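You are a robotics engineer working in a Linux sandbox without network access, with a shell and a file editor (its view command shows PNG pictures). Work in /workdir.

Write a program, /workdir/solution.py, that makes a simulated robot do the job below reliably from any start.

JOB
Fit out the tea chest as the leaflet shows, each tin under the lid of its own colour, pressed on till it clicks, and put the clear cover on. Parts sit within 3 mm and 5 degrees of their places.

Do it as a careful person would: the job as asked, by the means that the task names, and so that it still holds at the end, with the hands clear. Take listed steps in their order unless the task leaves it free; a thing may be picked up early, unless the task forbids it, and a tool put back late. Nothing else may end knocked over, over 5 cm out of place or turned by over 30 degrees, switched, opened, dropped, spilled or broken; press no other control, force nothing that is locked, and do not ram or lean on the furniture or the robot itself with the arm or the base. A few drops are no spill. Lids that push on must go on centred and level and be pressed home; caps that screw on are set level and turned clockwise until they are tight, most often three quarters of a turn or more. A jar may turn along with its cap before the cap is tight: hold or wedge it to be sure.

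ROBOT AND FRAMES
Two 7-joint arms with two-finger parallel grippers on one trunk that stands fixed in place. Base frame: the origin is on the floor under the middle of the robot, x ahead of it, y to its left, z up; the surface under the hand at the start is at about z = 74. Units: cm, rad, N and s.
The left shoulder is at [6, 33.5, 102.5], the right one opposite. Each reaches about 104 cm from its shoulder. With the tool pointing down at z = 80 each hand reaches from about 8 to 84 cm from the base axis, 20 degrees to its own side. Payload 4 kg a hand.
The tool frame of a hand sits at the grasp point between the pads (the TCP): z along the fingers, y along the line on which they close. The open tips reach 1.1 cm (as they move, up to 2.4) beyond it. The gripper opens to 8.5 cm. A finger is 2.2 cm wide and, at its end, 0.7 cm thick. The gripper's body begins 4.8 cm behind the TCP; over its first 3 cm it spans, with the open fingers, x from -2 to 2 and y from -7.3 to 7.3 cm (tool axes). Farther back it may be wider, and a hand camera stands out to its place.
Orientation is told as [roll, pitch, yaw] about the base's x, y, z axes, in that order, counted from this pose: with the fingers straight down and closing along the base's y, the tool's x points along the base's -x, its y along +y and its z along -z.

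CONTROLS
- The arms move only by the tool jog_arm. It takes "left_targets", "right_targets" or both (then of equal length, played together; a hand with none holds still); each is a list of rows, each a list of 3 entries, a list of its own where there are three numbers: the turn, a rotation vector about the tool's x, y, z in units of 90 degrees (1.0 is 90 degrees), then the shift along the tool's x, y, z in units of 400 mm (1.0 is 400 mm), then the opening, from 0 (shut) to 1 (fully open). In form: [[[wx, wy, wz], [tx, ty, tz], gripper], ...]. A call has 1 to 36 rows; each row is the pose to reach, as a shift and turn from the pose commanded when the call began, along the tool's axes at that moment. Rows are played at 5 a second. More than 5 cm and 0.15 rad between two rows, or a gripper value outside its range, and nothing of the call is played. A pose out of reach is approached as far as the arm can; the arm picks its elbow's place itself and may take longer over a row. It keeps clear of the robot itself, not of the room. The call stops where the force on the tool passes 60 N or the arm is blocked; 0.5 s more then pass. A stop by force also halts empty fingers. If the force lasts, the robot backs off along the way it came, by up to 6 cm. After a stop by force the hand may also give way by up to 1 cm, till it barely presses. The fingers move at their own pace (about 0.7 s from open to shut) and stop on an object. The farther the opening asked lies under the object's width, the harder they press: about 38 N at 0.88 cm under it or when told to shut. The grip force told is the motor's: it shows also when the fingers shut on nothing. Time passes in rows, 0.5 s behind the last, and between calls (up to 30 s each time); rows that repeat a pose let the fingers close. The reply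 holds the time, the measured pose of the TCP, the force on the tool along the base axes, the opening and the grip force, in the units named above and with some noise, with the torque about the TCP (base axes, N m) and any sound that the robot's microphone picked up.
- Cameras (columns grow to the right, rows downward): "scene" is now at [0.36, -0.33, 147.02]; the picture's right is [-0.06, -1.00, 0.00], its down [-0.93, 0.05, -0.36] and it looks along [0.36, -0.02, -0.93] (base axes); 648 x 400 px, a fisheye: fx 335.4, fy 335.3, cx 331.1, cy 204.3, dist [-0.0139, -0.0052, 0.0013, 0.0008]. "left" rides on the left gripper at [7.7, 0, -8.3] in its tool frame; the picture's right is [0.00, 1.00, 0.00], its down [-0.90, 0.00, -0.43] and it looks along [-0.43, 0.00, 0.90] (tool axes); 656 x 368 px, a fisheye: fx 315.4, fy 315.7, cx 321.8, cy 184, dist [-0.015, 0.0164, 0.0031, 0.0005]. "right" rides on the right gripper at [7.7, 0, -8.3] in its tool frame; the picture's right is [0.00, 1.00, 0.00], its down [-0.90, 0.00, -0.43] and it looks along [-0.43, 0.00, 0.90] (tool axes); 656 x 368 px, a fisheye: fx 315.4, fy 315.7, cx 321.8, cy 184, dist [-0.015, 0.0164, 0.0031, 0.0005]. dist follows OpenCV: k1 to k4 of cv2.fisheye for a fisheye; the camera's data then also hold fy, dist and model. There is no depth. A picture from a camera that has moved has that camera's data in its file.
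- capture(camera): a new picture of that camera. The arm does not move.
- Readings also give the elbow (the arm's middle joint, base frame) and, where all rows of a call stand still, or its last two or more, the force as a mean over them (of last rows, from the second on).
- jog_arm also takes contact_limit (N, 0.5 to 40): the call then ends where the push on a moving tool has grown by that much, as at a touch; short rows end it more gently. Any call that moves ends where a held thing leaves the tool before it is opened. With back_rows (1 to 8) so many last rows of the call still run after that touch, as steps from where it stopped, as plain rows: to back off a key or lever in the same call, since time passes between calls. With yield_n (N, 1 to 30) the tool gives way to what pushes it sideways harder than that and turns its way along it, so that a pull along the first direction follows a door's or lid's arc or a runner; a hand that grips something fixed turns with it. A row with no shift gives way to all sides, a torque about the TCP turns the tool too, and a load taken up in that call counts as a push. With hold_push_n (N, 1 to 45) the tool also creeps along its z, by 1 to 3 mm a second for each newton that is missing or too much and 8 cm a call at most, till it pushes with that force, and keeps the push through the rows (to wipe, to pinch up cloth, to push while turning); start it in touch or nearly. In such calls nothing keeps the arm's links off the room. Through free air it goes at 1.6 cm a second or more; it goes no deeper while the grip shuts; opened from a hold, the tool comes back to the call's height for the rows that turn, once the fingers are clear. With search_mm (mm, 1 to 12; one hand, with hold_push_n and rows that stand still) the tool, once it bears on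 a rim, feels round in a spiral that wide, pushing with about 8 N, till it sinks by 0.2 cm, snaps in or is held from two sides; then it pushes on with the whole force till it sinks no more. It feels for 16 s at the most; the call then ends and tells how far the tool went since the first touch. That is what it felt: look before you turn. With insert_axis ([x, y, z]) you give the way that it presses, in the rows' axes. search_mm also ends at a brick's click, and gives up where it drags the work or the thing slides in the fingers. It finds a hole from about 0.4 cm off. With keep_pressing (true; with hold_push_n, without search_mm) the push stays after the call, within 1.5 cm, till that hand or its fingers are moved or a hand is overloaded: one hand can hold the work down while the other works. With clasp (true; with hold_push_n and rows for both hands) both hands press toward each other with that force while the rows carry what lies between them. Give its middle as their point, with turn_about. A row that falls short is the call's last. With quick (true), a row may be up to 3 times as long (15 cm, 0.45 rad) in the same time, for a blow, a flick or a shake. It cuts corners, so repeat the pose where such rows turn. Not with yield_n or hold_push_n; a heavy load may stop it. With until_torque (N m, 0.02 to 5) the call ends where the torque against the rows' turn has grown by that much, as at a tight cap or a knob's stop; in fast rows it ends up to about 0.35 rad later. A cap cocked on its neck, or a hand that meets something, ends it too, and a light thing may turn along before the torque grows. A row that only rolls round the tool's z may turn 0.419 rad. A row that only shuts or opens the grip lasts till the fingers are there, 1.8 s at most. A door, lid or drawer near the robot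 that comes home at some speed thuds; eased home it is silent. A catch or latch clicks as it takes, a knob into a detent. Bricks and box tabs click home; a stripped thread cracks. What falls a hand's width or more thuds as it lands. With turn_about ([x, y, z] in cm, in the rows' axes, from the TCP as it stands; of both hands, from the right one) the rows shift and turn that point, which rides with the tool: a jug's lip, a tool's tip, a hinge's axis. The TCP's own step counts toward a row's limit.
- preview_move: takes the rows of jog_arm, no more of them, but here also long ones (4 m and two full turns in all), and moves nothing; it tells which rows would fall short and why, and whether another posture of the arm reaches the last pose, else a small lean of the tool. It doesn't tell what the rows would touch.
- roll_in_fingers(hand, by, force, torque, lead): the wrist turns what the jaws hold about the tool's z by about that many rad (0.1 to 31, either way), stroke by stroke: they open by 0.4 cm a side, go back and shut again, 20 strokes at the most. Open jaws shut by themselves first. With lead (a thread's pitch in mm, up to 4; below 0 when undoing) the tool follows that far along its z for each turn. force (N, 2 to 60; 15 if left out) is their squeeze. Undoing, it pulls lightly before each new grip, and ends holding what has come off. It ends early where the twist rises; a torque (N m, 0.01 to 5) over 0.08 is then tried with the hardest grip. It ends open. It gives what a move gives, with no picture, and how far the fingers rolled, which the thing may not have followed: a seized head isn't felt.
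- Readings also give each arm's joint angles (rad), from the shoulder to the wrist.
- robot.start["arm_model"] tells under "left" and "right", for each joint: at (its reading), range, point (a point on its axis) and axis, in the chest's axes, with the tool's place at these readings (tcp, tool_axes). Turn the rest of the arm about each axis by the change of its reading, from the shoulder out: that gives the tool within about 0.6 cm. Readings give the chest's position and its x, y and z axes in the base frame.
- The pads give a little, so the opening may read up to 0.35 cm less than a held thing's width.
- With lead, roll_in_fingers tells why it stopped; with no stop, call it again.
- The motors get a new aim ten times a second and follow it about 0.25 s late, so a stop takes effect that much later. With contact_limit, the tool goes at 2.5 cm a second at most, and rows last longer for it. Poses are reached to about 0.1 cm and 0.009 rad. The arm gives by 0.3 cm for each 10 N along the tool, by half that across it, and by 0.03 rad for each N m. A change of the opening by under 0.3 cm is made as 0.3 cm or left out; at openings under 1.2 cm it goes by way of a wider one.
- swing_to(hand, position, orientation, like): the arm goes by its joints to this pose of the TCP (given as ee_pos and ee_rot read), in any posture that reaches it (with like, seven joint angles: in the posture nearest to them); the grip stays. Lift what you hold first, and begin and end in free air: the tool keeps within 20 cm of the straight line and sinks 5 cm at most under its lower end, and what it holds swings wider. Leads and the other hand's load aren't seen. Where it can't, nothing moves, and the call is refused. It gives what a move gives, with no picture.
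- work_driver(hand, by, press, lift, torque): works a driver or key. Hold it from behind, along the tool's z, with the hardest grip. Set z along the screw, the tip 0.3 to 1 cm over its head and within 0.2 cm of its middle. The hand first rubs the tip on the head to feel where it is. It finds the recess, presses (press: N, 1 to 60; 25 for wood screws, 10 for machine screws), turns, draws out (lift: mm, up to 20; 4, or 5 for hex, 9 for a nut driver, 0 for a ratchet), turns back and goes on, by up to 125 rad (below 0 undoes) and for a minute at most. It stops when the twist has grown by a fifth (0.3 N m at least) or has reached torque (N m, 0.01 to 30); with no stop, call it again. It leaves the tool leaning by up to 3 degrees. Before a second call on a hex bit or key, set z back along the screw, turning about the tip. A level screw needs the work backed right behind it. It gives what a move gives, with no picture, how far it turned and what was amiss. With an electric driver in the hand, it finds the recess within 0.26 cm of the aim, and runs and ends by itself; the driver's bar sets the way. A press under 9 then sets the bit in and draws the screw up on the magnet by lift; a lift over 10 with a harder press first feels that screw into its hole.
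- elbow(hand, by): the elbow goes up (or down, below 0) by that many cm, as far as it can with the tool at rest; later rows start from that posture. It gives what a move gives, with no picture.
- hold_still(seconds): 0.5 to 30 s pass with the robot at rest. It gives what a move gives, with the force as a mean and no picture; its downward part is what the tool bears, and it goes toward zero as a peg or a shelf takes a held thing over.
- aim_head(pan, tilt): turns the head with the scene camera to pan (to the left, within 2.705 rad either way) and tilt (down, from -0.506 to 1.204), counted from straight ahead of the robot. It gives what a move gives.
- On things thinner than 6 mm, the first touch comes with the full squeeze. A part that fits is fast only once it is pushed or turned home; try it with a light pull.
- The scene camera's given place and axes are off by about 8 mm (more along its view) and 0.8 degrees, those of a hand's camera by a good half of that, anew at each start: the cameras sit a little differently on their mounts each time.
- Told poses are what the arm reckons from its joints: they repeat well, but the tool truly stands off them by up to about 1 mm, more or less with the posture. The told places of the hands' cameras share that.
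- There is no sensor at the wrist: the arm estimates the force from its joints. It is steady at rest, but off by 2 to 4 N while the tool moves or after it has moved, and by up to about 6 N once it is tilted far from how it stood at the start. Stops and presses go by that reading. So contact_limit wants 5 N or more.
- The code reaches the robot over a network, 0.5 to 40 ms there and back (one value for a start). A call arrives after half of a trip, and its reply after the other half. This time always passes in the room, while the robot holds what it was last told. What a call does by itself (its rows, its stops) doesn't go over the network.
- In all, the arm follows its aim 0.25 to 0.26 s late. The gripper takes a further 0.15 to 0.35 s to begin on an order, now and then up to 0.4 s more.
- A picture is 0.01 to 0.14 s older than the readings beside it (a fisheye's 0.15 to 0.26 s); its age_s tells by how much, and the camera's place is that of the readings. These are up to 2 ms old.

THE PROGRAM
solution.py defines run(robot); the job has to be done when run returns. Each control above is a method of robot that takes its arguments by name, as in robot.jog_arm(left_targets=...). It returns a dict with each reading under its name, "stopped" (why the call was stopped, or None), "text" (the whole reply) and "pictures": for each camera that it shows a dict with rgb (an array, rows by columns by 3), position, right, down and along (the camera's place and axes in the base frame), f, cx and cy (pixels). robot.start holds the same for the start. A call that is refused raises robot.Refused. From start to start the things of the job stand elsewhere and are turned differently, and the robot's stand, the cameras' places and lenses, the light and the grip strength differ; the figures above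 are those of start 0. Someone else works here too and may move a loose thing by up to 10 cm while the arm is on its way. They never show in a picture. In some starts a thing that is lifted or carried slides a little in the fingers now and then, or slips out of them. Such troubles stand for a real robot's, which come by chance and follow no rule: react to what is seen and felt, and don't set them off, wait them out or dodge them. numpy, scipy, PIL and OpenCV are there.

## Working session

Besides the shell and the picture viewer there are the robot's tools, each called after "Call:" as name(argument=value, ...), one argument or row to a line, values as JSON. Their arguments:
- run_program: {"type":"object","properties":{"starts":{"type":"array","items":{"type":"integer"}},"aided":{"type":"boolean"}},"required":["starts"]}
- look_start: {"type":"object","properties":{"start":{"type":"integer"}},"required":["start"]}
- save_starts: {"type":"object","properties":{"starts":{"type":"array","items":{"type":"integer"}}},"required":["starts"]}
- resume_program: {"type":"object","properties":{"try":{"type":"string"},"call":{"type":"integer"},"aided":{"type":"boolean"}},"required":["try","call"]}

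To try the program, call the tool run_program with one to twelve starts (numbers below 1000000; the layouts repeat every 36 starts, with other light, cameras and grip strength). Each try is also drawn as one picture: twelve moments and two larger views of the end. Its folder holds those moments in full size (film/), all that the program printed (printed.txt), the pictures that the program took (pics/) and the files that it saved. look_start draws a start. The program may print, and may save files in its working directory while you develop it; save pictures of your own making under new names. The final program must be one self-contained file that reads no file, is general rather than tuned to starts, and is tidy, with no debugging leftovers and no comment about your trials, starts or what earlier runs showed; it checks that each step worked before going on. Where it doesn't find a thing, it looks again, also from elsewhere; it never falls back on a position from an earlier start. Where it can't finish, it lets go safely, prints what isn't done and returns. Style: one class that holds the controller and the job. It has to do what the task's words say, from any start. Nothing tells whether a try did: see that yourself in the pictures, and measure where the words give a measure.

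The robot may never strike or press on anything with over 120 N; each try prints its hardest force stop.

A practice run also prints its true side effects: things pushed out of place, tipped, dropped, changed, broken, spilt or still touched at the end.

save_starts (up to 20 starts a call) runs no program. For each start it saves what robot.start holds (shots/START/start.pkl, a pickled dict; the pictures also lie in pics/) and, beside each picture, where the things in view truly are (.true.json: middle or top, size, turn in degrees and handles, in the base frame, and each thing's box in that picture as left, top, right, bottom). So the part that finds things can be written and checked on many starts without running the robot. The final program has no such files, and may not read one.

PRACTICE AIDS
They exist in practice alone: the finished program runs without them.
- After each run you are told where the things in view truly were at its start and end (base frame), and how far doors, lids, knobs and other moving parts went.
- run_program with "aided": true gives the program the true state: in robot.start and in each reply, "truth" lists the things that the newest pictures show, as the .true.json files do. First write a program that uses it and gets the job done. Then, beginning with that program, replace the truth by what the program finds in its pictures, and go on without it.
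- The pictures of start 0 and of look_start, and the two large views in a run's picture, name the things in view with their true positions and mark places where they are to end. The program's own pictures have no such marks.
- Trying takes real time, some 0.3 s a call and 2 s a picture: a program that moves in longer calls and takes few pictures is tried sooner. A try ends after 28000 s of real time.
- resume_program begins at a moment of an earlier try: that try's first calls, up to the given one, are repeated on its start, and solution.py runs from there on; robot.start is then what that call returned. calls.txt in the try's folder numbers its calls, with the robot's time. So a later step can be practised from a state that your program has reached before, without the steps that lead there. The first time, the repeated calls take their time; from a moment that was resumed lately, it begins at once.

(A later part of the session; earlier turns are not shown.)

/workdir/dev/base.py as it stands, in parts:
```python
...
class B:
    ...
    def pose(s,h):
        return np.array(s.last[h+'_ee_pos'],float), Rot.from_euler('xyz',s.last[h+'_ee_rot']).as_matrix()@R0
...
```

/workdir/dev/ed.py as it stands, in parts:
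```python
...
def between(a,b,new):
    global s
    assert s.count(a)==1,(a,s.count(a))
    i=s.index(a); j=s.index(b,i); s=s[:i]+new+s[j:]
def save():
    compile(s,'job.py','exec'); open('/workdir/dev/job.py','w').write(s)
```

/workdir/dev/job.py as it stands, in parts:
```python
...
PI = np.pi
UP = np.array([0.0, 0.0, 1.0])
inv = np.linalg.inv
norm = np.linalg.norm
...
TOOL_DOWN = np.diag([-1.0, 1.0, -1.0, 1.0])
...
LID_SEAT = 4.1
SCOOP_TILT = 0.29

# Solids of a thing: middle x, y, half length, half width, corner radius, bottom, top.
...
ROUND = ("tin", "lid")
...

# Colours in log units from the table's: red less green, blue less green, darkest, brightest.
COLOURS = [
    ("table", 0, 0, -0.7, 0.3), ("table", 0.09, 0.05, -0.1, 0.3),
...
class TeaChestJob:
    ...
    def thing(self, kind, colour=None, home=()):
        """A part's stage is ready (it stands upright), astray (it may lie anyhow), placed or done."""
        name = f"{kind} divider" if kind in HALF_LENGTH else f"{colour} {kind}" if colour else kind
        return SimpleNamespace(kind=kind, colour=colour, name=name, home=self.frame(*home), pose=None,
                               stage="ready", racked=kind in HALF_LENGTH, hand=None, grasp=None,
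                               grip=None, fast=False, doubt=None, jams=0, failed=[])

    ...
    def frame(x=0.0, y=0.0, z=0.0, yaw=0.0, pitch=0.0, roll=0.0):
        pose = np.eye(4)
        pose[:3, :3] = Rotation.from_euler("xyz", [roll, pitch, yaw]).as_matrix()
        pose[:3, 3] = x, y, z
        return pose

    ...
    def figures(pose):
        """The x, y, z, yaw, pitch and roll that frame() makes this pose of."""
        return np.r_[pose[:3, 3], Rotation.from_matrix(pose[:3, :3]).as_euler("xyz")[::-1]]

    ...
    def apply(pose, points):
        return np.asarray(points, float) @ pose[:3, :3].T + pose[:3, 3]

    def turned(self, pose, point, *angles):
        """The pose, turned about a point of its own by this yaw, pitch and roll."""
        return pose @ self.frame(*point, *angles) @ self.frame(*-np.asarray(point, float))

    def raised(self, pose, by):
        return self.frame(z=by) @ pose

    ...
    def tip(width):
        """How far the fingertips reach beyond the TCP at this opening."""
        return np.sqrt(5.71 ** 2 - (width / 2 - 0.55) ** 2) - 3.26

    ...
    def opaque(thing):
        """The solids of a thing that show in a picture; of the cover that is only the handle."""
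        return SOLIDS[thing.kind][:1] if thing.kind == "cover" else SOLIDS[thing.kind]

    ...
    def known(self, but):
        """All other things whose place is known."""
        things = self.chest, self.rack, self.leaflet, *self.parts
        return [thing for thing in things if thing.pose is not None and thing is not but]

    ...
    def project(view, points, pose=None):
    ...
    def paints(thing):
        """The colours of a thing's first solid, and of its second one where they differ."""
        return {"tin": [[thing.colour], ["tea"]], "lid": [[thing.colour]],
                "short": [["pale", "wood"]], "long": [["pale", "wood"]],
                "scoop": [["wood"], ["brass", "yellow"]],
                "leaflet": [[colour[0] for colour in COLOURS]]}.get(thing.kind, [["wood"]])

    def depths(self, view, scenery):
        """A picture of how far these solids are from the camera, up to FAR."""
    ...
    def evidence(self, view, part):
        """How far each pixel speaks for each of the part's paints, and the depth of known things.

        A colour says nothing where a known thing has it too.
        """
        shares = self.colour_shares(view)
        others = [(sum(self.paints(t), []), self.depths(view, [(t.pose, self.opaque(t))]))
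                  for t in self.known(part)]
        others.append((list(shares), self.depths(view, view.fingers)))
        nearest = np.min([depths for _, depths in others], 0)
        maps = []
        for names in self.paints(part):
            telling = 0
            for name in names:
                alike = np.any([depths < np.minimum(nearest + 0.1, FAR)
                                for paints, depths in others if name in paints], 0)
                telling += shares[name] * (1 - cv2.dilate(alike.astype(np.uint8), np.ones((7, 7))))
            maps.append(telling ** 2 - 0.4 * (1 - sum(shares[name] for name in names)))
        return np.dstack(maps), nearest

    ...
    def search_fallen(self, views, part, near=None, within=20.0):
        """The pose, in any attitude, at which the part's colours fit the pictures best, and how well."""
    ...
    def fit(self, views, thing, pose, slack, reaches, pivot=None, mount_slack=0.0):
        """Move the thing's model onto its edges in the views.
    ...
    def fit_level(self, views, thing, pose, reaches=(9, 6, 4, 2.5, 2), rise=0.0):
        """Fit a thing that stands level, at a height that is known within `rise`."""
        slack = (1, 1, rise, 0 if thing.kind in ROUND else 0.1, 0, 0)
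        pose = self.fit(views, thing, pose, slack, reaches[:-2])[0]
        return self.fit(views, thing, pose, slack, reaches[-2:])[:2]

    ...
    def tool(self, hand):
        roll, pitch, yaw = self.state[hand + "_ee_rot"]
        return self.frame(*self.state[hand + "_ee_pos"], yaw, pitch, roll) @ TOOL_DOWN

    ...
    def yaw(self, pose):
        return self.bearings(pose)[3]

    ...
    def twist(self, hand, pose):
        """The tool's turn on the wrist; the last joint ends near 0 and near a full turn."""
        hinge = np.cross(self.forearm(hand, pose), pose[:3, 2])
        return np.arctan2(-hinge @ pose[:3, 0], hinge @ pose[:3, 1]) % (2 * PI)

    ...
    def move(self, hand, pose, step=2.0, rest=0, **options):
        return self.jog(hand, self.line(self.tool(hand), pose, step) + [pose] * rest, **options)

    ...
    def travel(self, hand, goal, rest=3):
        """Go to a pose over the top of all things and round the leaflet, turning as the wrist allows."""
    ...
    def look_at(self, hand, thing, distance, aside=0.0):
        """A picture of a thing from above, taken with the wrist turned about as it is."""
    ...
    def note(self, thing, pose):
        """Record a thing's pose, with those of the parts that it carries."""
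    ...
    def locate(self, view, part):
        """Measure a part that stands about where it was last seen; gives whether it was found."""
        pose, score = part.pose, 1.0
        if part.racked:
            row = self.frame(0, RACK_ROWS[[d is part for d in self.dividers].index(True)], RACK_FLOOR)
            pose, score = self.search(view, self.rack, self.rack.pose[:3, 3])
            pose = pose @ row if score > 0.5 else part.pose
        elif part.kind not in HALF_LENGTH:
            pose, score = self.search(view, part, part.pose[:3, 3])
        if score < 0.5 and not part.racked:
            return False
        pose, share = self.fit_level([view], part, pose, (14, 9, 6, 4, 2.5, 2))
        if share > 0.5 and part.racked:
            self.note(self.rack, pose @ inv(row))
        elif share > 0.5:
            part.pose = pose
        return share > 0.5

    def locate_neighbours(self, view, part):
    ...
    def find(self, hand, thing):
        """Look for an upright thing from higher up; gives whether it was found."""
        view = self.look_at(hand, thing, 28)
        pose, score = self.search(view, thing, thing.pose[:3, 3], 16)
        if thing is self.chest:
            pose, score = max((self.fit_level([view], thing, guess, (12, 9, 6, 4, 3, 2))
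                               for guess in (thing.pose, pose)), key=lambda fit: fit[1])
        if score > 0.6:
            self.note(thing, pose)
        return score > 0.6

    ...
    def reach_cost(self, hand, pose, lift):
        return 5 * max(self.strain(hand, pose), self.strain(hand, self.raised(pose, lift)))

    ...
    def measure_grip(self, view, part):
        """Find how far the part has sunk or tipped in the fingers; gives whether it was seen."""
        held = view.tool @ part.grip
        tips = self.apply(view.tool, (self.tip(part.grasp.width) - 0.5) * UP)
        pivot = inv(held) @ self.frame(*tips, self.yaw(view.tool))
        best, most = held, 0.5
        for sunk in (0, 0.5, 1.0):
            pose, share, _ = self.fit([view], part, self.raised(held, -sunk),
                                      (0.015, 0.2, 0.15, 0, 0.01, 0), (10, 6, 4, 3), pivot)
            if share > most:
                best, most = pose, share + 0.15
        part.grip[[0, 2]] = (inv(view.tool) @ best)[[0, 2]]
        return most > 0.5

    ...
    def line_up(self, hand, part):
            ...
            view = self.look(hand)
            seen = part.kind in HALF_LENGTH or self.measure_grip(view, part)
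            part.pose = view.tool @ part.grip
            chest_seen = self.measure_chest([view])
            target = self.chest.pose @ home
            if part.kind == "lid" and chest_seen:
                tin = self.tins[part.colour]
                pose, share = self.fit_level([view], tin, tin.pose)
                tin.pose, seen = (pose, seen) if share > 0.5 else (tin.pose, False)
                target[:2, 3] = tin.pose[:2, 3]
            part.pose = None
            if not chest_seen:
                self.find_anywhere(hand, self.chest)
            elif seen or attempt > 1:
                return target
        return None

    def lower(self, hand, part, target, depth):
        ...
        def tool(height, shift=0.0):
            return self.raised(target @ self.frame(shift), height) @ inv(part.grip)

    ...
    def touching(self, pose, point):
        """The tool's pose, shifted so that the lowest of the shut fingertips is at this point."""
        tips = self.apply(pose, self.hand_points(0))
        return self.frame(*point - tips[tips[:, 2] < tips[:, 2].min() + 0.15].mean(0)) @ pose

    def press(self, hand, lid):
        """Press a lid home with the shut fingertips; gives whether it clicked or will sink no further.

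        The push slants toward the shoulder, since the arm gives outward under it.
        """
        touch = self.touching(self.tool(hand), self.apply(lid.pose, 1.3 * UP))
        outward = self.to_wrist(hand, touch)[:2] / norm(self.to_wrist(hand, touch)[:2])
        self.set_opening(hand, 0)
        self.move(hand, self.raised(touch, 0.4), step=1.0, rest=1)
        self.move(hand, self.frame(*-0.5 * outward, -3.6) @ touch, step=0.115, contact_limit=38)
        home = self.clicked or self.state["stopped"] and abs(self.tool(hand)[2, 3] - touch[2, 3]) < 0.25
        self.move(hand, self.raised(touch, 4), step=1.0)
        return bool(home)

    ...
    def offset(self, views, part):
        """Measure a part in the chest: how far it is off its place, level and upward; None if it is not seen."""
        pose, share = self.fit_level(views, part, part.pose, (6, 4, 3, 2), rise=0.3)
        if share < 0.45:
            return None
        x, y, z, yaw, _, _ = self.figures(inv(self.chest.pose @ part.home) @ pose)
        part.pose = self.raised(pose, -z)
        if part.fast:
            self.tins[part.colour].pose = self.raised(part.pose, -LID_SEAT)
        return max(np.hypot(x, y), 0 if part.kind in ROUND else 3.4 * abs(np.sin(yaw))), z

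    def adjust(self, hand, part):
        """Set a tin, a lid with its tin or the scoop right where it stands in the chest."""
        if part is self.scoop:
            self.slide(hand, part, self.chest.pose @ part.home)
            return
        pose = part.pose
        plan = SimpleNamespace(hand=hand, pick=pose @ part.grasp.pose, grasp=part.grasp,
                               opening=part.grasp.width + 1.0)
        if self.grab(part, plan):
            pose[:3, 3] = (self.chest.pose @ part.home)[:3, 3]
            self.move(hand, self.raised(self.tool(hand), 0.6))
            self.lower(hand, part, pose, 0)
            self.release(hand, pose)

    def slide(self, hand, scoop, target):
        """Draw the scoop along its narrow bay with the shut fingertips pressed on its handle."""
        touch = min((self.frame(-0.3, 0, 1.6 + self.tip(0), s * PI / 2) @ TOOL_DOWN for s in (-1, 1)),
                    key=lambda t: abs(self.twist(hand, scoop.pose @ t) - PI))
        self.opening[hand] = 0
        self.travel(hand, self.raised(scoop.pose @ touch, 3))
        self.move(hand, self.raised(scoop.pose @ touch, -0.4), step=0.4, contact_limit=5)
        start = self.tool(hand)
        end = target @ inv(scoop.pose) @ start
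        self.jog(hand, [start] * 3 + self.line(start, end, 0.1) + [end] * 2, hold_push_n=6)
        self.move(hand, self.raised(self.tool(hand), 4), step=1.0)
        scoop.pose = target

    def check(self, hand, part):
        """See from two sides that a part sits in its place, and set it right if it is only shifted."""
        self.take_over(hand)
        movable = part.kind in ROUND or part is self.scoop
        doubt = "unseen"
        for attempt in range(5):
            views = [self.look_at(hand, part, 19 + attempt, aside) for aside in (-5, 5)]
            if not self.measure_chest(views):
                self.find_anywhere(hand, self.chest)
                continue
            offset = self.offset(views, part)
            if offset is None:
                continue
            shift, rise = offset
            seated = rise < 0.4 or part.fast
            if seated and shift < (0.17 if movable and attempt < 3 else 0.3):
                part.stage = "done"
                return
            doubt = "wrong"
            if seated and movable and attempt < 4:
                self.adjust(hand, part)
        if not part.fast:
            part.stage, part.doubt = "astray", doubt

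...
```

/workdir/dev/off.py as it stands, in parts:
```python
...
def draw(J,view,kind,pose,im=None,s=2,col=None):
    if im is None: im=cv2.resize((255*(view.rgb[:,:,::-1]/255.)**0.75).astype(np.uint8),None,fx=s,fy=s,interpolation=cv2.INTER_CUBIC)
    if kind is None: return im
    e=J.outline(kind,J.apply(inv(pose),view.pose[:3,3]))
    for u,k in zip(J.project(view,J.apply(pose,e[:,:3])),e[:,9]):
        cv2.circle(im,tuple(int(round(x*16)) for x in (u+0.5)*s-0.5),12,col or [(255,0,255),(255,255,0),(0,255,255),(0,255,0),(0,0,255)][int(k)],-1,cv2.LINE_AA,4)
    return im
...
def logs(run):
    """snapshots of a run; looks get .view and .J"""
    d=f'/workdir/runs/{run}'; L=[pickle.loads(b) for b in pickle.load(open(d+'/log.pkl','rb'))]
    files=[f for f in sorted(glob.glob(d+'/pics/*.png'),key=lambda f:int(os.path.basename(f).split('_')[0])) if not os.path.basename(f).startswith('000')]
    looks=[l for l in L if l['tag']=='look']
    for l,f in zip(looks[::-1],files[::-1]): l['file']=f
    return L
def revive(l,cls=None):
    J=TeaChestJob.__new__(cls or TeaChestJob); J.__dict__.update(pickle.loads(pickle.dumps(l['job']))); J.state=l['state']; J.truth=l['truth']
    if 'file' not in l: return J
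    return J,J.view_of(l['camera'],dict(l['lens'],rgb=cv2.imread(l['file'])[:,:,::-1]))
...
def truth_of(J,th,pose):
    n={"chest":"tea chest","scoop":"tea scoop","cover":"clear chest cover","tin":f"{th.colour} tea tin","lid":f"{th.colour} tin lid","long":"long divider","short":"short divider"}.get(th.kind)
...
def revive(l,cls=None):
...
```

```bash
cd /workdir; cat dev/hook.py; echo ------; cat dev/mk.py; echo ------; cat dev/ed.py; echo ------; cat dev/off.py; echo -----; cat dev/sum.sh; echo -----; cat dev/x5.py; echo ----; cat dev/x6.py; echo ----; cat dev/show.py
```

```text
# ======================= DEBUG HOOK (dev only) =======================
import pickle, sys, time, base64, traceback
np.set_printoptions(precision=2, suppress=True, linewidth=200)
RESUME = None
ONLY = None
KEEP = ("mount", "held", "opening", "aim", "chest", "rack", "leaflet", "dividers", "tins", "lids", "scoop", "cover", "parts")


class Tap:
    def __init__(s, robot):
        s._r = robot; s.n = 0; s.start = robot.start; s.Refused = robot.Refused; s.truth = robot.start.get("truth"); s.t = 0

    def __getattr__(s, name):
        f = getattr(s._r, name)
        def call(**kw):
            s.n += 1
            r = f(**kw)
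            if r.get("truth"): s.truth = r["truth"]
            s.t = r.get("time_s", s.t)
            if name not in ("capture", "preview_move"):
                hand = s.hand = "left" if "left_targets" in kw else "right" if "right_targets" in kw else kw.get("hand", s.__dict__.get("hand"))
                extra = {k: v for k, v in kw.items() if not k.endswith("_targets")}
                odd = [l for l in r["text"].split("\n") if not l.startswith(("time_s", "left_", "right_", "chest ", "head pan", "left joints allow", "right joints allow"))]
                who = [fr.name for fr in traceback.extract_stack() if fr.name not in ("call", "run", "jog", "<module>")][-2:]
                line = f"  [{s.n}] t{s.t:.0f} {'>'.join(who)} {name if name != 'jog_arm' else len(kw[hand + '_targets'])} {extra or ''}"
                if hand:
                    line += f" {hand[0].upper()} {np.array(r[hand + '_ee_pos'])} {np.round(r[hand + '_ee_rot'], 3).tolist()} F{r[hand + '_wrist_force']} w{r[hand + '_width']} g{r[hand + '_finger_force']}"
                print(line + ("  !! " + " | ".join(odd).split("; the commanded")[0].replace("the force on the tool changed by as much as was asked", "touch") + "".join(" | " + o for o in odd[1:] if o.startswith("heard")) if odd else ""))
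            return r
        return call


def fig(J, p):
    f = J.figures(p)
    return f"({f[0]:.2f} {f[1]:.2f} {f[2]:.2f} | {np.degrees(f[3]):.1f} {np.degrees(f[4]):.1f} {np.degrees(f[5]):.1f})"


class Debug(TeaChestJob):
    def __init__(self, robot):
        super().__init__(Tap(robot))
        self.log = []
        if RESUME:
            d = pickle.loads(base64.b64decode(RESUME))
            self.robot.n = d["n"]
            self.__dict__.update(d["job"])
            if "left_ee_pos" not in self.state:
                self.state = d["state"]
            self.resumed = True

    def snapshot(self, tag, **more):
        job = {k: v for k, v in self.__dict__.items() if k not in ("robot", "state", "log", "resumed")}
        state = {k: v for k, v in self.state.items() if k not in ("pictures", "arm_model")}
        self.log.append(pickle.dumps(dict(n=self.robot.n, tag=tag, job=job, state=state, truth=self.robot.truth, **more)))

    def look(self, camera):
        v = super().look(camera)
        who = [fr.name for fr in traceback.extract_stack() if fr.name not in ("run", "look", "<module>")][-1]
        print(f"  [{self.robot.n}] look {camera} ({who})")
        self.snapshot("look", camera=camera, who=who, lens={k: x for k, x in v.lens.items() if k != "rgb"})
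        return v

    def true_of(self, th):
        n = {"chest": "tea chest", "scoop": "tea scoop", "cover": "clear chest cover", "tin": f"{th.colour} tea tin", "lid": f"{th.colour} tin lid", "long": "long divider", "short": "short divider"}.get(th.kind)
        return [t for t in self.robot.truth or [] if t["name"] == n]

    def versus(self, th, pose):
        c = self.true_of(th)
        if not c: return ""
        h = max(s[6] for s in SOLIDS[th.kind])
        mid = self.apply(pose, (0, 0, h / 2))
        t = min(c, key=lambda t: norm(mid - t["centre"]))
        dy = (np.degrees(self.figures(pose)[3]) - t["yaw"] - (90 if th.kind == "scoop" else 0) + 90) % 180 - 90
        return f" err{mid - t['centre']}" + ("" if th.colour else f" {dy:.1f}deg") + (f" truetilt {t['tilt']}" if t.get("tilt") else "")

    def search(self, view, thing, *a, **k):
        r = super().search(view, thing, *a, **k)
        print(f"    search {thing.name} {r[1]:.2f} {fig(self, r[0])}{self.versus(thing, r[0])}")
        return r

    def fit(self, views, thing, *a, **k):
        r = super().fit(views, thing, *a, **k)
        self.last_fit = None
        print(f"    fit {thing.name} {r[1]:.2f} {fig(self, r[0])}{self.versus(thing, r[0])}" + (f" shift {fig(self, r[2])}" if len(views) > 1 else ""))
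        return r

    def plan(self, part):
        r = super().plan(part)
        print(f"    plan {part.name} {r.hand} cost {r.cost:.1f} pick {fig(self, r.pick @ TOOL_DOWN)}")
        return r

    def offset(self, views, part):
        r = super().offset(views, part)
        print(f"    offset {part.name} {'%.2f,%+.2f' % r if r else None} {fig(self, inv(self.chest.pose) @ part.pose)}")
        return r

    def holds(self, hand):
        part = self.held[hand]
        r = super().holds(hand)
        if part and not r: print(f"LOST {part.name} call {self.robot.n} at {fig(self, self.tool(hand))}")
        return r

    def measure_grip(self, view, part):
        old = part.grip
        r = super().measure_grip(view, part)
        d = self.figures(inv(old) @ part.grip)
        print(f"    grip {part.name} {r} change {fig(self, inv(old) @ part.grip)}")
        return r

    def search_fallen(self, views, part, *a):
        r = super().search_fallen(views, part, *a)
        print(f"    search_fallen {part.name} {r[1]:.2f} {fig(self, r[0])}{self.versus(part, r[0])}")
        return r

    def survey(self, hand, point, *a):
        self.dropped = (self.current.name, [p is self.current for p in self.parts].index(True), point) if hasattr(self, "current") else None
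        if self.dropped is None: del self.dropped
        return super().survey(hand, point, *a)

    def find_fallen(self, part):
        super().find_fallen(part)
        print(f"   FOUND {part.name} call {self.robot.n} tilt {np.degrees(np.arccos(np.clip(part.pose[2, 2], -1, 1))):.0f} {fig(self, part.pose)}{self.versus(part, part.pose)}")

    def plan_fetch(self, part):
        self.snapshot("fetch", part=part.name)
        p = super().plan_fetch(part)
        print(f"   FETCH {p.hand} cost {p.cost:.1f} w{p.grasp.width} o{p.opening:.1f} g{p.grasp.cost:.1f} z{p.pick[:3, 2]}" + (f" pass {p.passing.cost:.1f}" if p.passing else ""))
        return p

    def grab(self, part, plan, start=None):
        r = super().grab(part, plan, start)
        if not r: print(f"   MISSED {part.name} call {self.robot.n}")
        return r

    def install(self, part):
        self.current = part
        if part.stage == 'done': return
        print(f"=== {part.name} (call {self.robot.n})")
        self.snapshot("install", part=part.name)
        if part.stage == 'done' or ONLY and not any(o in part.name for o in ONLY): return
        return super().install(part)

    def inspect(self):
        print(f"=== inspect (call {self.robot.n})")
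        self.snapshot("install", part="inspect")
        if not ONLY or "inspect" in ONLY: super().inspect()

    def take_stock(self):
        if not RESUME: super().take_stock()


def run(robot):
    import io
    out, sys.stdout = sys.stdout, io.StringIO()
    job = Debug(robot)
    t0 = time.process_time()
    try:
        job.run()
    except Exception:
        traceback.print_exc(file=sys.stdout)
    print("calls", job.robot.n, "cpu", round(time.process_time() - t0), "robot time", job.robot.t)
    pickle.dump(job.log, open("log.pkl", "wb"))
    text, sys.stdout = sys.stdout.getvalue(), out
    open("log.txt", "w").write(text)
    print("\n".join(l for l in text.split("\n") if l and not l.startswith((" ", "===", "LOST"))) [-300:])
------
#!/usr/bin/env python3
# mk.py clean | dbg [only=a,b] [resume=RUN:CALL]
import sys,pickle,base64
src=open('/workdir/dev/job.py').read()
if sys.argv[1]!='clean':
    hook=open('/workdir/dev/hook.py').read()
    for a in sys.argv[2:]:
        k,v=a.split('=')
        if k=='only': hook=hook.replace('ONLY = None',f'ONLY = {v.split(",")!r}')
        if k=='resume':
            run,n=v.split(':')
            L=[b for b in pickle.load(open(f'/workdir/runs/{run}/log.pkl','rb')) if (d:=pickle.loads(b))['tag']=='install' and d['n']==int(n)]
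            hook=hook.replace('RESUME = None',f'RESUME = {base64.b64encode(L[0]).decode()!r}')
        if k=='extra': hook+=open(v).read()
    src+=hook
open('/workdir/solution.py','w').write(src)
compile(src,'solution.py','exec'); print('ok',len(src.split('\n')))
------
s=open('/workdir/dev/job.py').read()
def rep(a,b,n=1):
    global s
    assert s.count(a)==n,(a,s.count(a)); s=s.replace(a,b)
def between(a,b,new):
    global s
    assert s.count(a)==1,(a,s.count(a))
    i=s.index(a); j=s.index(b,i); s=s[:i]+new+s[j:]
def save():
    compile(s,'job.py','exec'); open('/workdir/dev/job.py','w').write(s)
------
import sys,pickle,json,glob,time; sys.path.insert(0,'/workdir/dev')
import numpy as np, cv2
from types import SimpleNamespace as NS
import job; from job import *
np.set_printoptions(precision=2,suppress=True,linewidth=170)
def start(i): return TeaChestJob(NS(start=pickle.load(open(f'/workdir/shots/{i}/start.pkl','rb'))))
def draw(J,view,kind,pose,im=None,s=2,col=None):
    if im is None: im=cv2.resize((255*(view.rgb[:,:,::-1]/255.)**0.75).astype(np.uint8),None,fx=s,fy=s,interpolation=cv2.INTER_CUBIC)
    if kind is None: return im
    e=J.outline(kind,J.apply(inv(pose),view.pose[:3,3]))
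    for u,k in zip(J.project(view,J.apply(pose,e[:,:3])),e[:,9]):
        cv2.circle(im,tuple(int(round(x*16)) for x in (u+0.5)*s-0.5),12,col or [(255,0,255),(255,255,0),(0,255,255),(0,255,0),(0,0,255)][int(k)],-1,cv2.LINE_AA,4)
    return im
import os
def logs(run):
    """snapshots of a run; looks get .view and .J"""
    d=f'/workdir/runs/{run}'; L=[pickle.loads(b) for b in pickle.load(open(d+'/log.pkl','rb'))]
    files=[f for f in sorted(glob.glob(d+'/pics/*.png'),key=lambda f:int(os.path.basename(f).split('_')[0])) if not os.path.basename(f).startswith('000')]
    looks=[l for l in L if l['tag']=='look']
    for l,f in zip(looks[::-1],files[::-1]): l['file']=f
    return L
def revive(l,cls=None):
    J=TeaChestJob.__new__(cls or TeaChestJob); J.__dict__.update(pickle.loads(pickle.dumps(l['job']))); J.state=l['state']; J.truth=l['truth']
    if 'file' not in l: return J
    return J,J.view_of(l['camera'],dict(l['lens'],rgb=cv2.imread(l['file'])[:,:,::-1]))
def at(run,n): return revive([l for l in logs(run) if l['tag']=='look' and l['n']==n][0])

def truth_of(J,th,pose):
    n={"chest":"tea chest","scoop":"tea scoop","cover":"clear chest cover","tin":f"{th.colour} tea tin","lid":f"{th.colour} tin lid","long":"long divider","short":"short divider"}.get(th.kind)
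    c=[t for t in J.truth or [] if t['name']==n]
    if not c: return None
    mid=J.apply(pose,(0,0,max(s[6] for s in SOLIDS[th.kind])/2)); t=min(c,key=lambda t:norm(mid-t['centre']))
    return (mid-t['centre'])@pose[:3,:3], t
_revive=revive
def revive(l,cls=None):
    r=_revive(l,cls); J=r[0] if isinstance(r,tuple) else r
    J.__dict__.setdefault('searches',0)
    for p in J.parts+[J.chest,J.rack,J.leaflet]:
        p.__dict__.setdefault('doubt',None)
        if not hasattr(p,'stage'): p.stage='done' if p.done else 'ready'; p.racked=p.kind in HALF_LENGTH and p.grasp is None
    return r

-----
#!/bin/bash
# short digest of a run's log: odd events only
for d in "$@"; do echo "#### $d"; python3 - "$d" <<'P'
import sys,re
L=open(f'/workdir/runs/{sys.argv[1]}/log.txt').read().split('\n')
cur='stock'; n={}; offs={}
for l in L:
    if l.startswith('==='): cur=l[4:]; n[cur]=dict(look=0,find=0,pd=0,adj=0); offs[cur]=[]
    elif cur in n:
        if '] look' in l: n[cur]['look']+=1
        if 'find>' in l or '(look_at)' in l and False: n[cur]['find']+=1
        if 'put_down>move' in l: n[cur]['pd']+=1
        if l.startswith('    offset'): m=re.search(r' (None|[\d.,+e-]+) \(',l); offs[cur].append(m.group(1).replace('0.','.'))
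    if l.startswith(('LOST','Stopped','Trace','Not done','   FOUND','   FETCH','   MISSED','The ')): print('  ',l.strip()[:130])
    if '!!' in l and 'contact_limit' not in l and 'hold_push' not in l and 'heard' not in l.split('!!')[1][:8]: print('     ',l.split(' L ')[0].split(' R ')[0].strip(),l.split('!!')[1][:110])
    m=re.search(r'grip .* (True|False) change \((\S+) (\S+) (\S+) \| (\S+) (\S+) (\S+)\)',l)
    if m and (m.group(1)=='False' or max(abs(float(m.group(i))) for i in (2,3,4))>0.25 or abs(float(m.group(6)))>2): print('  ',cur,'::',l.strip())
print('  '+'; '.join(f"{k.split(' (')[0].replace(' divider','')}@{k.split('call ')[1][:-1]} L{v['look']}{' PD%d'%v['pd'] if v['pd'] else ''} {'/'.join(offs[k])}" for k,v in n.items()))
P
done
-----

class Debug(Debug):
    """let parts go on the way to the chest, to practise the recovery"""
    CHANCE = 0.6
    def jog(self, hand, poses, **options):
        part = self.held[hand]
        names = [fr.name for fr in traceback.extract_stack()]
        if part and "line_up" in names and "travel" in names and not hasattr(part, "let_go"):
            part.let_go = True
            rng = np.random.default_rng(int(time.time() * 1000))
            if rng.random() < self.CHANCE:
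                poses = list(poses)
                k = int(rng.integers(0, max(1, len(poses) - 5)) * rng.choice([0.4, 1]))
                back, rows = inv(self.tool(hand)), []
                for i, p in enumerate(poses[:k + 4]):
                    step = back @ p
                    rows.append([(Rotation.from_matrix(step[:3, :3]).as_rotvec() / (PI / 2)).tolist(), (step[:3, 3] / 40).tolist(),
                                 float((self.opening[hand] if i < k else part.grasp.width + 0.8) / 8.5)])
                try:
                    self.state = self.robot.jog_arm(**{hand + "_targets": rows})
                    self.opening[hand] = part.grasp.width + 0.8
                    return False
                except self.robot.Refused:
                    pass
        return super().jog(hand, poses, **options)

    def install(self, part):
        try:
            super().install(part)
        except RuntimeError as e:
            print("Stopped", e)
            if part.kind in HALF_LENGTH: raise
            part.pose = None
            if part.kind == "tin": self.lids[part.colour].stage = "done"
----

class Debug(Debug):
    """drag tests on the scoop in its bay"""
    def __init__(self, robot):
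        super().__init__(robot)
        self.clicked = False
        for p in self.parts: p.fast = False

    def inspect(self):
        hand, scoop = self.scoop.hand, self.scoop
        def where():
            self.look_at(hand, scoop, 19)
            t = self.true_of(scoop)[0]; print("TRUE", t["centre"], t["yaw"]); scoop.pose[:2, 3] = t["centre"][:2]
        where()
        for turn, force, dist in ((PI / 2, 6, 0.8), (PI / 2, 12, -0.8), (PI / 2, 3, 0.8), (PI / 2, 6, -0.4)):
            touch = min((self.frame(-0.3, 0, 1.6 + self.tip(0), s * turn) @ TOOL_DOWN for s in (-1, 1)),
                        key=lambda t: abs(self.twist(hand, scoop.pose @ t) - PI))
            self.opening[hand] = 0
            self.travel(hand, self.raised(scoop.pose @ touch, 3))
            self.move(hand, self.raised(scoop.pose @ touch, -0.4), step=0.4, contact_limit=5)
            start = self.tool(hand)
            end = self.frame(*dist * scoop.pose[:3, 0]) @ start
            self.jog(hand, [start] * 3 + self.line(start, end, 0.1) + [end] * 2, hold_push_n=force)
            print("DRAG", force, dist, (self.tool(hand) - start)[:3, 3])
            self.move(hand, self.raised(self.tool(hand), 4), step=1.0)
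            where()
        raise RuntimeError("end of test")
----
# show.py run:call ... -> /tmp/a.png (2 columns)
from off import *
ims=[]
for a in sys.argv[1:]:
    run,n=a.split(':'); l=[l for l in logs(run) if l['tag']=='look' and l['n']==int(n)][0]
    im=cv2.imread(l['file']); im=(255*(im/255.)**0.75).astype(np.uint8); im=cv2.copyMakeBorder(im,0,400-im.shape[0],0,656-im.shape[1],0) if im.shape[0]<400 else cv2.copyMakeBorder(im,0,0,0,656-im.shape[1],0)
    cv2.putText(im,a,(5,15),0,0.5,(0,255,255)); ims.append(im)
if len(ims)%2: ims.append(0*ims[0])
cv2.imwrite('/tmp/a.png',np.vstack([np.hstack(ims[i:i+2]) for i in range(0,len(ims),2)]))
```

```bash
cd /workdir; grep -h "offset scoop" runs/*/log.txt | head -40; echo; grep -h "grip scoop" runs/*/log.txt; ls runs; grep -h -i "scoop" runs/019_start1/*.txt | grep -v "^ " | head
```

```text
    offset scoop 0.060469701130476027 (10.12 0.05 0.75 | 89.8 0.0 0.0)
    offset scoop 0.1842664958037087 (10.21 -0.18 0.75 | 89.8 0.0 0.0)
    offset scoop 0.11929987223853371 (10.26 -0.05 0.75 | 90.7 0.0 0.0)
    offset scoop 0.028195956406636868 (10.12 -0.01 0.75 | 90.1 0.0 0.0)
    offset scoop 0.09061816719600635 (10.13 -0.09 0.75 | 90.2 0.0 0.0)
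    offset scoop 0.07416127943140596 (10.22 0.03 0.75 | 89.5 0.0 0.0)
    offset scoop 0.07629415794169332 (10.11 0.06 0.75 | 88.7 0.0 0.0)
    offset scoop 0.04634816203045787 (10.17 0.04 0.75 | 90.1 0.0 0.0)
    offset scoop 0.030467731844867483 (10.12 -0.01 0.75 | 90.3 0.0 0.0)
    offset scoop 0.037024700559613724 (10.12 -0.02 0.75 | 89.9 0.0 0.0)
    offset scoop 0.02349805249357673 (10.13 -0.01 0.75 | 90.1 0.0 0.0)
    offset scoop 0.06566785709043418 (10.21 -0.02 0.75 | 91.0 0.0 0.0)
    offset scoop 0.02976659004799629 (10.18 -0.00 0.75 | 90.0 0.0 0.0)
    offset scoop 0.11,-0.05 (10.07 -0.08 0.75 | 90.3 0.0 0.0)
    offset scoop 0.08,+0.01 (10.08 -0.05 0.75 | 90.6 0.0 0.0)
    offset scoop 0.20,+0.02 (10.13 -0.20 0.75 | 90.2 0.0 0.0)
    offset scoop 0.22,-0.03 (10.12 -0.22 0.75 | 90.2 0.0 0.0)
    offset scoop 0.22,+0.01 (10.12 -0.22 0.75 | 90.2 0.0 0.0)
    offset scoop 0.20,-0.10 (10.14 -0.20 0.75 | 90.2 0.0 0.0)
    offset scoop 0.21,-0.05 (10.15 -0.21 0.75 | 90.5 0.0 0.0)
    offset scoop None (10.15 0.00 0.75 | 90.0 0.0 0.0)
    offset scoop None (10.15 0.00 0.75 | 90.0 0.0 0.0)
    offset scoop None (10.15 0.00 0.75 | 90.0 0.0 0.0)
    offset scoop None (10.15 0.00 0.75 | 90.0 0.0 0.0)
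    offset scoop 0.17,+0.03 (10.12 -0.17 0.75 | 89.1 0.0 0.0)
    offset scoop 0.19,+0.01 (10.10 -0.18 0.75 | 89.1 0.0 0.0)
    offset scoop 0.18,-0.03 (10.11 -0.18 0.75 | 89.1 0.0 0.0)

    grip scoop True change (0.09 -0.02 0.18 | -0.2 -0.9 0.0)
    grip scoop True change (0.01 -0.01 0.02 | -0.0 -0.3 -0.0)
    grip scoop True change (-0.01 0.03 -0.01 | 0.1 0.4 -0.0)
    grip scoop True change (0.02 0.00 0.01 | 0.0 -0.0 0.0)
    grip scoop True change (0.01 -0.01 -0.13 | 0.0 2.2 0.0)
    grip scoop True change (0.06 -0.01 0.17 | -0.4 -0.8 0.0)
    grip scoop False change (-0.00 -0.00 0.00 | -0.0 0.0 0.0)
    grip scoop False change (0.00 0.00 0.00 | 0.0 0.0 0.0)
    grip scoop False change (0.00 0.00 0.00 | 0.0 0.0 0.0)
    grip scoop True change (-0.00 -0.02 0.00 | 0.0 0.4 -0.0)
    grip scoop True change (0.03 0.01 0.14 | 0.0 -0.5 -0.0)
    grip scoop True change (-0.01 0.00 0.07 | -0.0 -0.1 -0.0)
    grip scoop True change (0.01 0.01 0.12 | -0.0 -0.1 0.0)
    grip scoop True change (-0.02 -0.00 0.07 | 0.0 0.0 -0.0)
    grip scoop True change (-0.00 0.00 0.00 | -0.0 0.0 0.0)
    grip scoop True change (0.00 -0.00 0.00 | 0.0 0.0 -0.0)
    grip scoop True change (0.00 0.00 0.00 | -0.0 0.0 -0.0)
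    grip scoop True change (0.00 -0.00 0.00 | -0.0 0.0 -0.0)
    grip scoop False change (0.00 0.00 0.00 | 0.0 0.0 0.0)
    grip scoop False change (0.00 0.00 0.00 | 0.0 0.0 0.0)
    grip scoop False change (0.00 0.00 0.00 | -0.0 0.0 0.0)
    grip scoop True change (0.00 -0.00 0.00 | 0.0 0.0 0.0)
002_start1
003_start0
004_start0
005_start0
005_start1
006_start0
007_start0
008_start1
008_start10
008_start11
008_start2
008_start3
008_start4
008_start5
008_start6
008_start7
008_start8
008_start9
009_start0
010_start0
011_start1
011_start2
011_start3
011_start4
011_start6
011_start9
012_start1
013_start1
013_start2
013_start4
014_start1
014_start2
014_start4
014_start5
014_start7
014_start9
015_start10
015_start3
015_start8
016_start0
016_start11
017_start0
017_start10
017_start11
017_start3
017_start6
017_start7
017_start8
018_start1
018_start3
019_start1
019_start2
019_start4
019_start5
020_start2
=== scoop (call 415)
```

```bash
cd /workdir/dev; grep -n "look" ../runs/020_start2/log.txt | tail -8; python3 - <<'P'
from off import *
L=[l for l in logs('020_start2') if l['tag']=='look']
ims=[]
for l in L[-7:-5]+L[-2:]:
    J,v=revive(l)
    p=J.chest.pose@J.scoop.home
    c=J.project(v,J.apply(p,[(1.5,0,1.5)]))[0].astype(int)
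    im=(255*(v.rgb[:,:,::-1]/255.)**0.7).astype(np.uint8)
    im=cv2.copyMakeBorder(im,100,100,100,100,0)[c[1]+20:c[1]+180,c[0]+20:c[0]+180]
    ims.append(cv2.resize(im,None,fx=3,fy=3,interpolation=cv2.INTER_CUBIC))
cv2.imwrite('/tmp/a.png',np.vstack([np.hstack(ims[:2]),np.hstack(ims[2:])]))
P
```

```text
376:  [381] t662 look_at>travel 7  R [ 55.87 -10.36  85.41] [0.002, 0.3, -1.607] F[0.0, 1.0, 0.3] w8.53 g0.0
377:  [382] look right (look_at)
384:  [387] t673 look_at>travel 7  R [ 55.89 -10.39  85.29] [0.0, 0.297, -1.609] F[-0.3, 0.4, 1.1] w8.5 g0.1
385:  [388] look right (look_at)
392:  [393] t684 look_at>travel 7  R [ 55.95 -10.43  85.42] [-0.002, 0.3, -1.602] F[-0.4, -0.3, 0.8] w8.53 g0.1
393:  [394] look right (look_at)
400:  [399] t694 look_at>travel 7  R [ 55.89 -10.49  85.32] [0.0, 0.302, -1.602] F[-1.2, 1.1, 0.1] w8.53 g0.0
401:  [400] look right (look_at)
```

View /tmp/a.png

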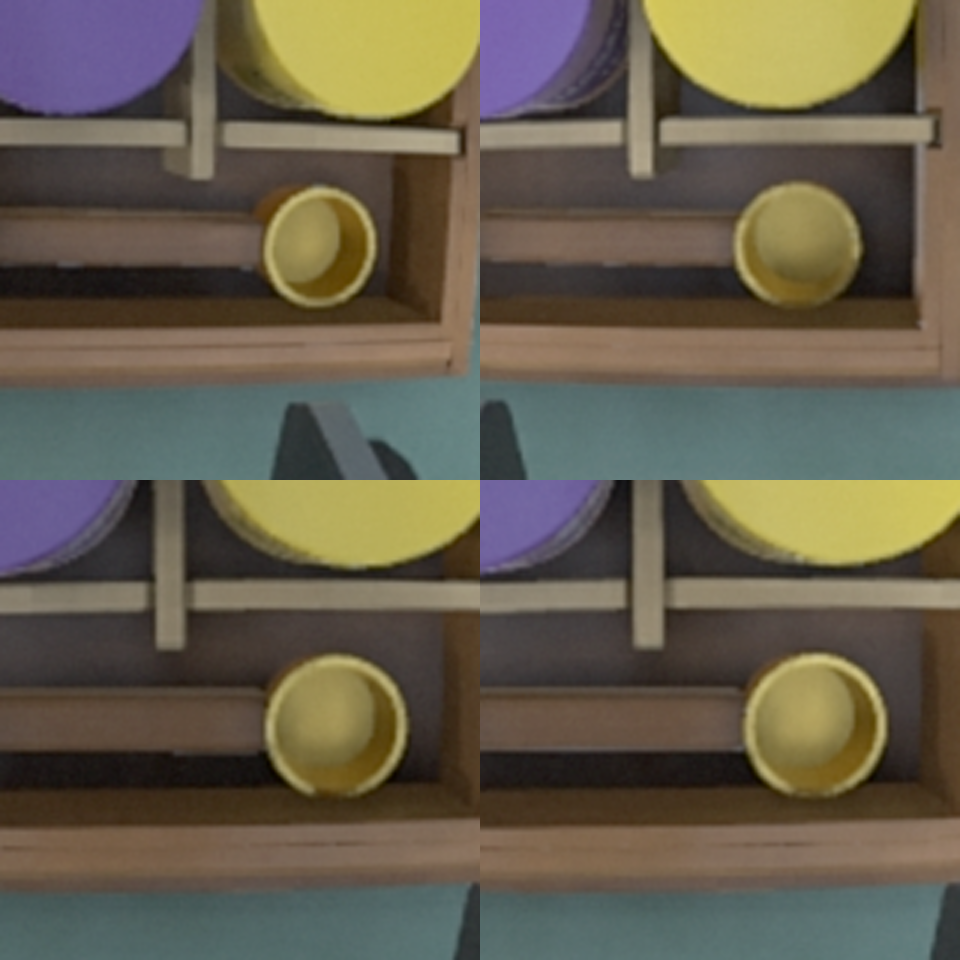

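```bash
cd /workdir; ls -ld --time-style=full-iso runs/01[4-9]* runs/020* | awk '{print $7,$9}'; tail -qn1 runs/019*/log.txt; cp dev/job.py dev/job_v5.py
cat > /tmp/e1.py <<'P'
import sys; sys.path.insert(0,'/workdir/dev'); import ed; from ed import *
rep("self.frame(*-0.5 * outward, -3.6) @ touch, step=0.115, contact_limit=38)","self.frame(*-0.9 * outward, -4.9) @ touch, step=0.155, contact_limit=38)")
between("    def slide(self, hand, scoop, target):","    def check(",'''    def nudge(self, hand, scoop):
        """Push the scoop to its place with an edge of the shut fingertips, dipped into its bowl."""
        target = self.chest.pose @ scoop.home
        dips = [self.touching(scoop.pose @ self.frame(roll=0.35 * s) @ self.frame(yaw=turn) @ TOOL_DOWN,
                              self.apply(scoop.pose, (3.55, -0.41 * s, 1.85)))
                for s in (-1, 1) for turn in (-PI / 2, PI / 2)]
        dip = min(dips, key=lambda pose: self.reach_cost(hand, pose, 4) + 0.15 * abs(self.twist(hand, pose) - PI))
        way = (target - scoop.pose)[:3, 3]
        self.opening[hand] = 0
        self.travel(hand, self.raised(dip, 3))
        if self.move(hand, dip, step=0.4, contact_limit=8):
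            self.move(hand, self.frame(*way * (1 + BOWL_PLAY / norm(way))) @ dip, step=0.15, contact_limit=8)
            scoop.pose = target
        self.move(hand, self.raised(dip, 4), step=1.0)

''')
rep('''        """Set a tin, a lid with its tin or the scoop right where it stands in the chest."""
        if part is self.scoop:
            self.slide(hand, part, self.chest.pose @ part.home)
            return
''','''        """Set a tin, or a lid with its tin, right where it stands in the chest."""
''')
rep("                self.adjust(hand, part)\n","                (self.nudge if part is self.scoop else self.adjust)(hand, part)\n")
rep("SCOOP_TILT = 0.29\n","SCOOP_TILT, BOWL_PLAY = 0.29, 0.42\n")
rep('''        for sunk in (0, 0.5, 1.0):
            pose, share, _ = self.fit([view], part, self.raised(held, -sunk),
                                      (0.015, 0.2, 0.15, 0, 0.01, 0), (10, 6, 4, 3), pivot)
''','''        for sunk, tipped in itertools.product((0, 0.5, 1.0), np.arange(6 if part is self.scoop else 1) * 0.12):
            guess = self.raised(self.turned(held, pivot[:3, 3], 0, tipped), -sunk)
            pose, share, _ = self.fit([view], part, guess, (0.015, 0.2, 0.15, 0, 0.01, 0), (10, 6, 4, 3), pivot)
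''')
rep('''        pose, share = self.fit_level(views, part, part.pose, (6, 4, 3, 2), rise=0.3)
        if share < 0.45:
            return None
''','''        fits = (self.fit_level(views, part, part.pose @ self.frame(x, y), (6, 4, 3, 2), rise=0.3)
                for x, y in STRAYS.get(part.kind, [(0, 0)]))
        pose = next((pose for pose, share in fits if share > SEEN), None)
        if pose is None:
            return None
''')
rep('''
# Colours in log''','''# Where to seek a part in the chest that is not at its place, and the share of edges that a thing must show.
STRAYS = {"scoop": [(x, y) for y in (0, 0.5, 1) for x in (0, -0.5, 0.5, -1, 1)],
          **{kind: [(0, 0), (0.3, 0), (-0.3, 0), (0, 0.3), (0, -0.3)] for kind in ROUND}}
SEEN = 0.42

# Colours in log''')
rep('''        if share > 0.5 and part.racked:
            self.note(self.rack, pose @ inv(row))
        elif share > 0.5:
            part.pose = pose
        return share > 0.5
''','''        if share > SEEN and part.racked:
            self.note(self.rack, pose @ inv(row))
        elif share > SEEN:
            part.pose = pose
        return share > SEEN
''')
rep("(pose, seen) if share > 0.5 else","(pose, seen) if share > SEEN else")
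rep("view = self.look_at(hand, thing, 28)","view = self.look_at(hand, thing, 28, 9 * (thing.kind == \"tin\"))")
rep('''            elif seen or attempt > 1:
                return target
        return None
''','''            elif seen or attempt > 1 and part.jams:
                return target
        part.jams += self.held[hand] is not None
        return None
''')
rep('''        others = [(sum(self.paints(t), []), self.depths(view, [(t.pose, self.opaque(t))]))
                  for t in self.known(part)]''','''        others = [(sum(self.paints(t), ["brass"] * (t.colour == "yellow")),
                   self.depths(view, [(t.pose, self.opaque(t))])) for t in self.known(part)]''')
save()
P
python3 /tmp/e1.py; cd dev; cat > t25.py <<'P'
from off import *
L=[l for l in logs('019_start5') if l['tag']=='look' and l['n']>459]
for l in L:
    if l['who']=='line_up':
        J,v=revive(l); p=J.scoop; old=p.grip.copy(); t=time.time(); r=J.measure_grip(v,p); print(l['n'],r,J.figures(inv(old)@p.grip),time.time()-t, truth_of(J,p,v.tool@p.grip)[0])
C=[l for l in L if l['who']=='look_at']
for a,b in zip(C[::2],C[1::2]):
    J,v=revive(a); J,w=revive(b); J.scoop.fast=False; t=time.time(); print(a['n'],J.offset([v,w],J.scoop),J.figures(inv(J.chest.pose)@J.scoop.pose),time.time()-t)
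S=[l for l in L if l['who']=='survey'][:4]
vs=[revive(l)[1] for l in S]; J=revive(S[-1])[0]
for k in range(3):
    pose,q=J.search_fallen(vs,J.scoop,J.scoop.pose[:3,3]); print(q,J.figures(inv(J.chest.pose)@pose))
P
python3 t25.py
```

```text
01:25:45.400490672 runs/014_start1
01:18:10.540474047 runs/014_start2
01:27:02.420493487 runs/014_start4
01:27:11.968493836 runs/014_start5
01:20:16.948478667 runs/014_start7
01:20:18.580478727 runs/014_start9
01:42:47.712528036 runs/015_start10
01:42:15.372526854 runs/015_start3
01:42:56.552528359 runs/015_start8
01:49:22.688542472 runs/016_start0
01:49:21.256542420 runs/016_start11
02:09:05.856585716 runs/017_start0
01:58:19.596562096 runs/017_start10
02:08:15.056583859 runs/017_start11
02:14:39.112597896 runs/017_start3
02:14:30.464597580 runs/017_start6
02:09:22.212586314 runs/017_start7
02:13:38.092595666 runs/017_start8
03:29:59.868763126 runs/018_start1
02:58:47.448694691 runs/018_start3
03:59:51.956828626 runs/019_start1
03:57:42.320823888 runs/019_start2
04:00:27.812829936 runs/019_start4
04:04:12.676838155 runs/019_start5
04:22:32.728878361 runs/020_start2
calls 457 cpu 121 robot time 867.7
calls 448 cpu 57 robot time 745.8
calls 222 cpu 415 robot time 855.2
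calls 602 cpu 169 robot time 1083.4
467 False [ 0. -0.  0. -0.  0.  0.] 0.41034388542175293 [-0.41  0.09  2.26]
469 True [ 0.21 -0.   -1.85  0.    0.12 -0.  ] 0.3939533233642578 [-0.14  0.09  0.38]
471 True [ 0.21 -0.   -1.85  0.    0.12 -0.  ] 0.408003568649292 [-0.13  0.09  0.33]
477 (np.float64(0.9325174680196876), np.float64(0.021422107023809644)) [10.07  0.93  0.75  1.57  0.    0.  ] 0.16090178489685059
481 (np.float64(0.9402723756598572), np.float64(0.043943267119928464)) [10.08  0.94  0.75  1.57  0.    0.  ] 0.15305685997009277
485 (np.float64(0.9244675408468707), np.float64(0.018264484922369206)) [10.08  0.92  0.75  1.58  0.    0.  ] 0.04281759262084961
489 (np.float64(0.9272388022362148), np.float64(-0.029525596961889278)) [10.09  0.93  0.75  1.57  0.    0.  ] 0.1519758701324463
493 (np.float64(0.9258680392049153), np.float64(-0.0074058703528123715)) [10.07  0.92  0.75  1.57  0.    0.  ] 0.16485857963562012
0.19642396156059497 [ 6.19  5.53  1.7  -0.14  0.31  0.28]
0.19161639259634772 [ 6.63  5.56  0.54 -0.2  -0.04  0.24]
0.19287945537297574 [ 6.7   5.45  3.13 -0.31  0.11 -2.97]
```

```bash
cd /workdir/dev; cat > t26.py <<'P'
from off import *
L=[l for l in logs('019_start5') if l['tag']=='look' and l['n']>459]
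ims=[]
for l in [l for l in L if l['who']=='line_up'][:2]:
    J,v=revive(l); part=J.scoop
    held = v.tool @ part.grip
    tips = J.apply(v.tool, (J.tip(part.grasp.width) - 0.5) * UP)
    pivot = inv(held) @ J.frame(*tips, J.yaw(v.tool))
    print(J.figures(held), truth_of(J,part,held))
    best=None
    for sunk in (0,0.5,1.0,1.5):
        row=[]
        for tipped in np.arange(6)*0.12:
            guess = J.raised(J.turned(held, pivot[:3, 3], 0, tipped), -sunk)
            pose, share, _ = J.fit([v], part, guess, (0.015, 0.2, 0.15, 0, 0.01, 0), (10, 6, 4, 3), pivot)
            row.append(f"{share:.2f}/{J.figures(pose)[4]:.2f}/{truth_of(J,part,pose)[0][2]:+.2f}")
            if best is None or share>best[0]: best=(share,pose)
        print(sunk,row)
    ims.append(draw(J,v,'scoop',best[1],s=1))
S=[l for l in L if l['who']=='survey'][:4]
vs=[revive(l)[1] for l in S]; J=revive(S[-1])[0]
for v in vs[:2]:
    m,d=J.evidence(v,J.scoop); ims.append(draw(J,v,None,None,s=1)); ims.append((np.dstack([m[...,0]*0,m[...,1],m[...,0]]).clip(0,1)*255).astype(np.uint8))
cv2.imwrite('/tmp/a.png',np.vstack([np.hstack(ims[i:i+2]) for i in (0,2,4)]))
P
python3 t26.py
```

```text
[57.74 -8.12 82.13  0.01  0.29  0.01] (array([-0.41,  0.09,  2.26]), {'name': 'tea scoop', 'centre': [57.8, -8.2, 80.9], 'size': [2.9, 10.0, 2.2], 'yaw': -90.0, 'tilt': 35, 'foot_top_z': [77.1, 84.7]})
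0 ['0.15/0.29/+2.00', '0.00/0.42/+1.39', '0.23/0.54/+1.07', '0.35/0.65/+0.64', '0.12/0.74/+0.75', '0.00/0.89/-0.34']
0.5 ['0.35/0.31/+1.28', '0.35/0.41/+0.40', '0.04/0.53/+0.86', '0.27/0.66/+0.22', '0.31/0.75/+0.22', '0.00/0.89/-0.66']
1.0 ['0.34/0.30/+0.93', '0.45/0.41/+0.40', '0.23/0.53/-0.08', '0.23/0.66/-0.73', '0.27/0.75/-0.35', '0.08/0.85/-0.15']
1.5 ['0.37/0.30/+0.87', '0.48/0.43/-0.29', '0.15/0.51/+0.10', '0.30/0.64/-0.44', '0.48/0.76/-0.85', '0.26/0.86/-0.74']
[57.71 -8.01 83.53  0.    0.29 -0.  ] (array([-0.44,  0.09,  2.25]), {'name': 'tea scoop', 'centre': [57.8, -8.1, 82.3], 'size': [2.9, 10.0, 2.2], 'yaw': -90.0, 'tilt': 36, 'foot_top_z': [78.5, 86.1]})
0 ['0.19/0.30/+1.83', '0.00/0.41/+1.53', '0.15/0.54/+0.98', '0.23/0.65/+0.58', '0.08/0.75/+0.58', '0.00/0.89/-0.42']
0.5 ['0.23/0.30/+1.43', '0.19/0.41/+0.49', '0.15/0.53/+0.64', '0.12/0.65/+0.22', '0.27/0.75/+0.24', '0.00/0.88/-0.47']
1.0 ['0.34/0.29/+0.94', '0.55/0.42/+0.38', '0.25/0.53/-0.10', '0.27/0.65/-0.50', '0.42/0.75/-0.36', '0.12/0.85/-0.13']
1.5 ['0.35/0.29/+0.92', '0.48/0.43/-0.37', '0.15/0.51/+0.09', '0.23/0.65/-0.46', '0.39/0.77/-0.91', '0.27/0.86/-0.74']
```

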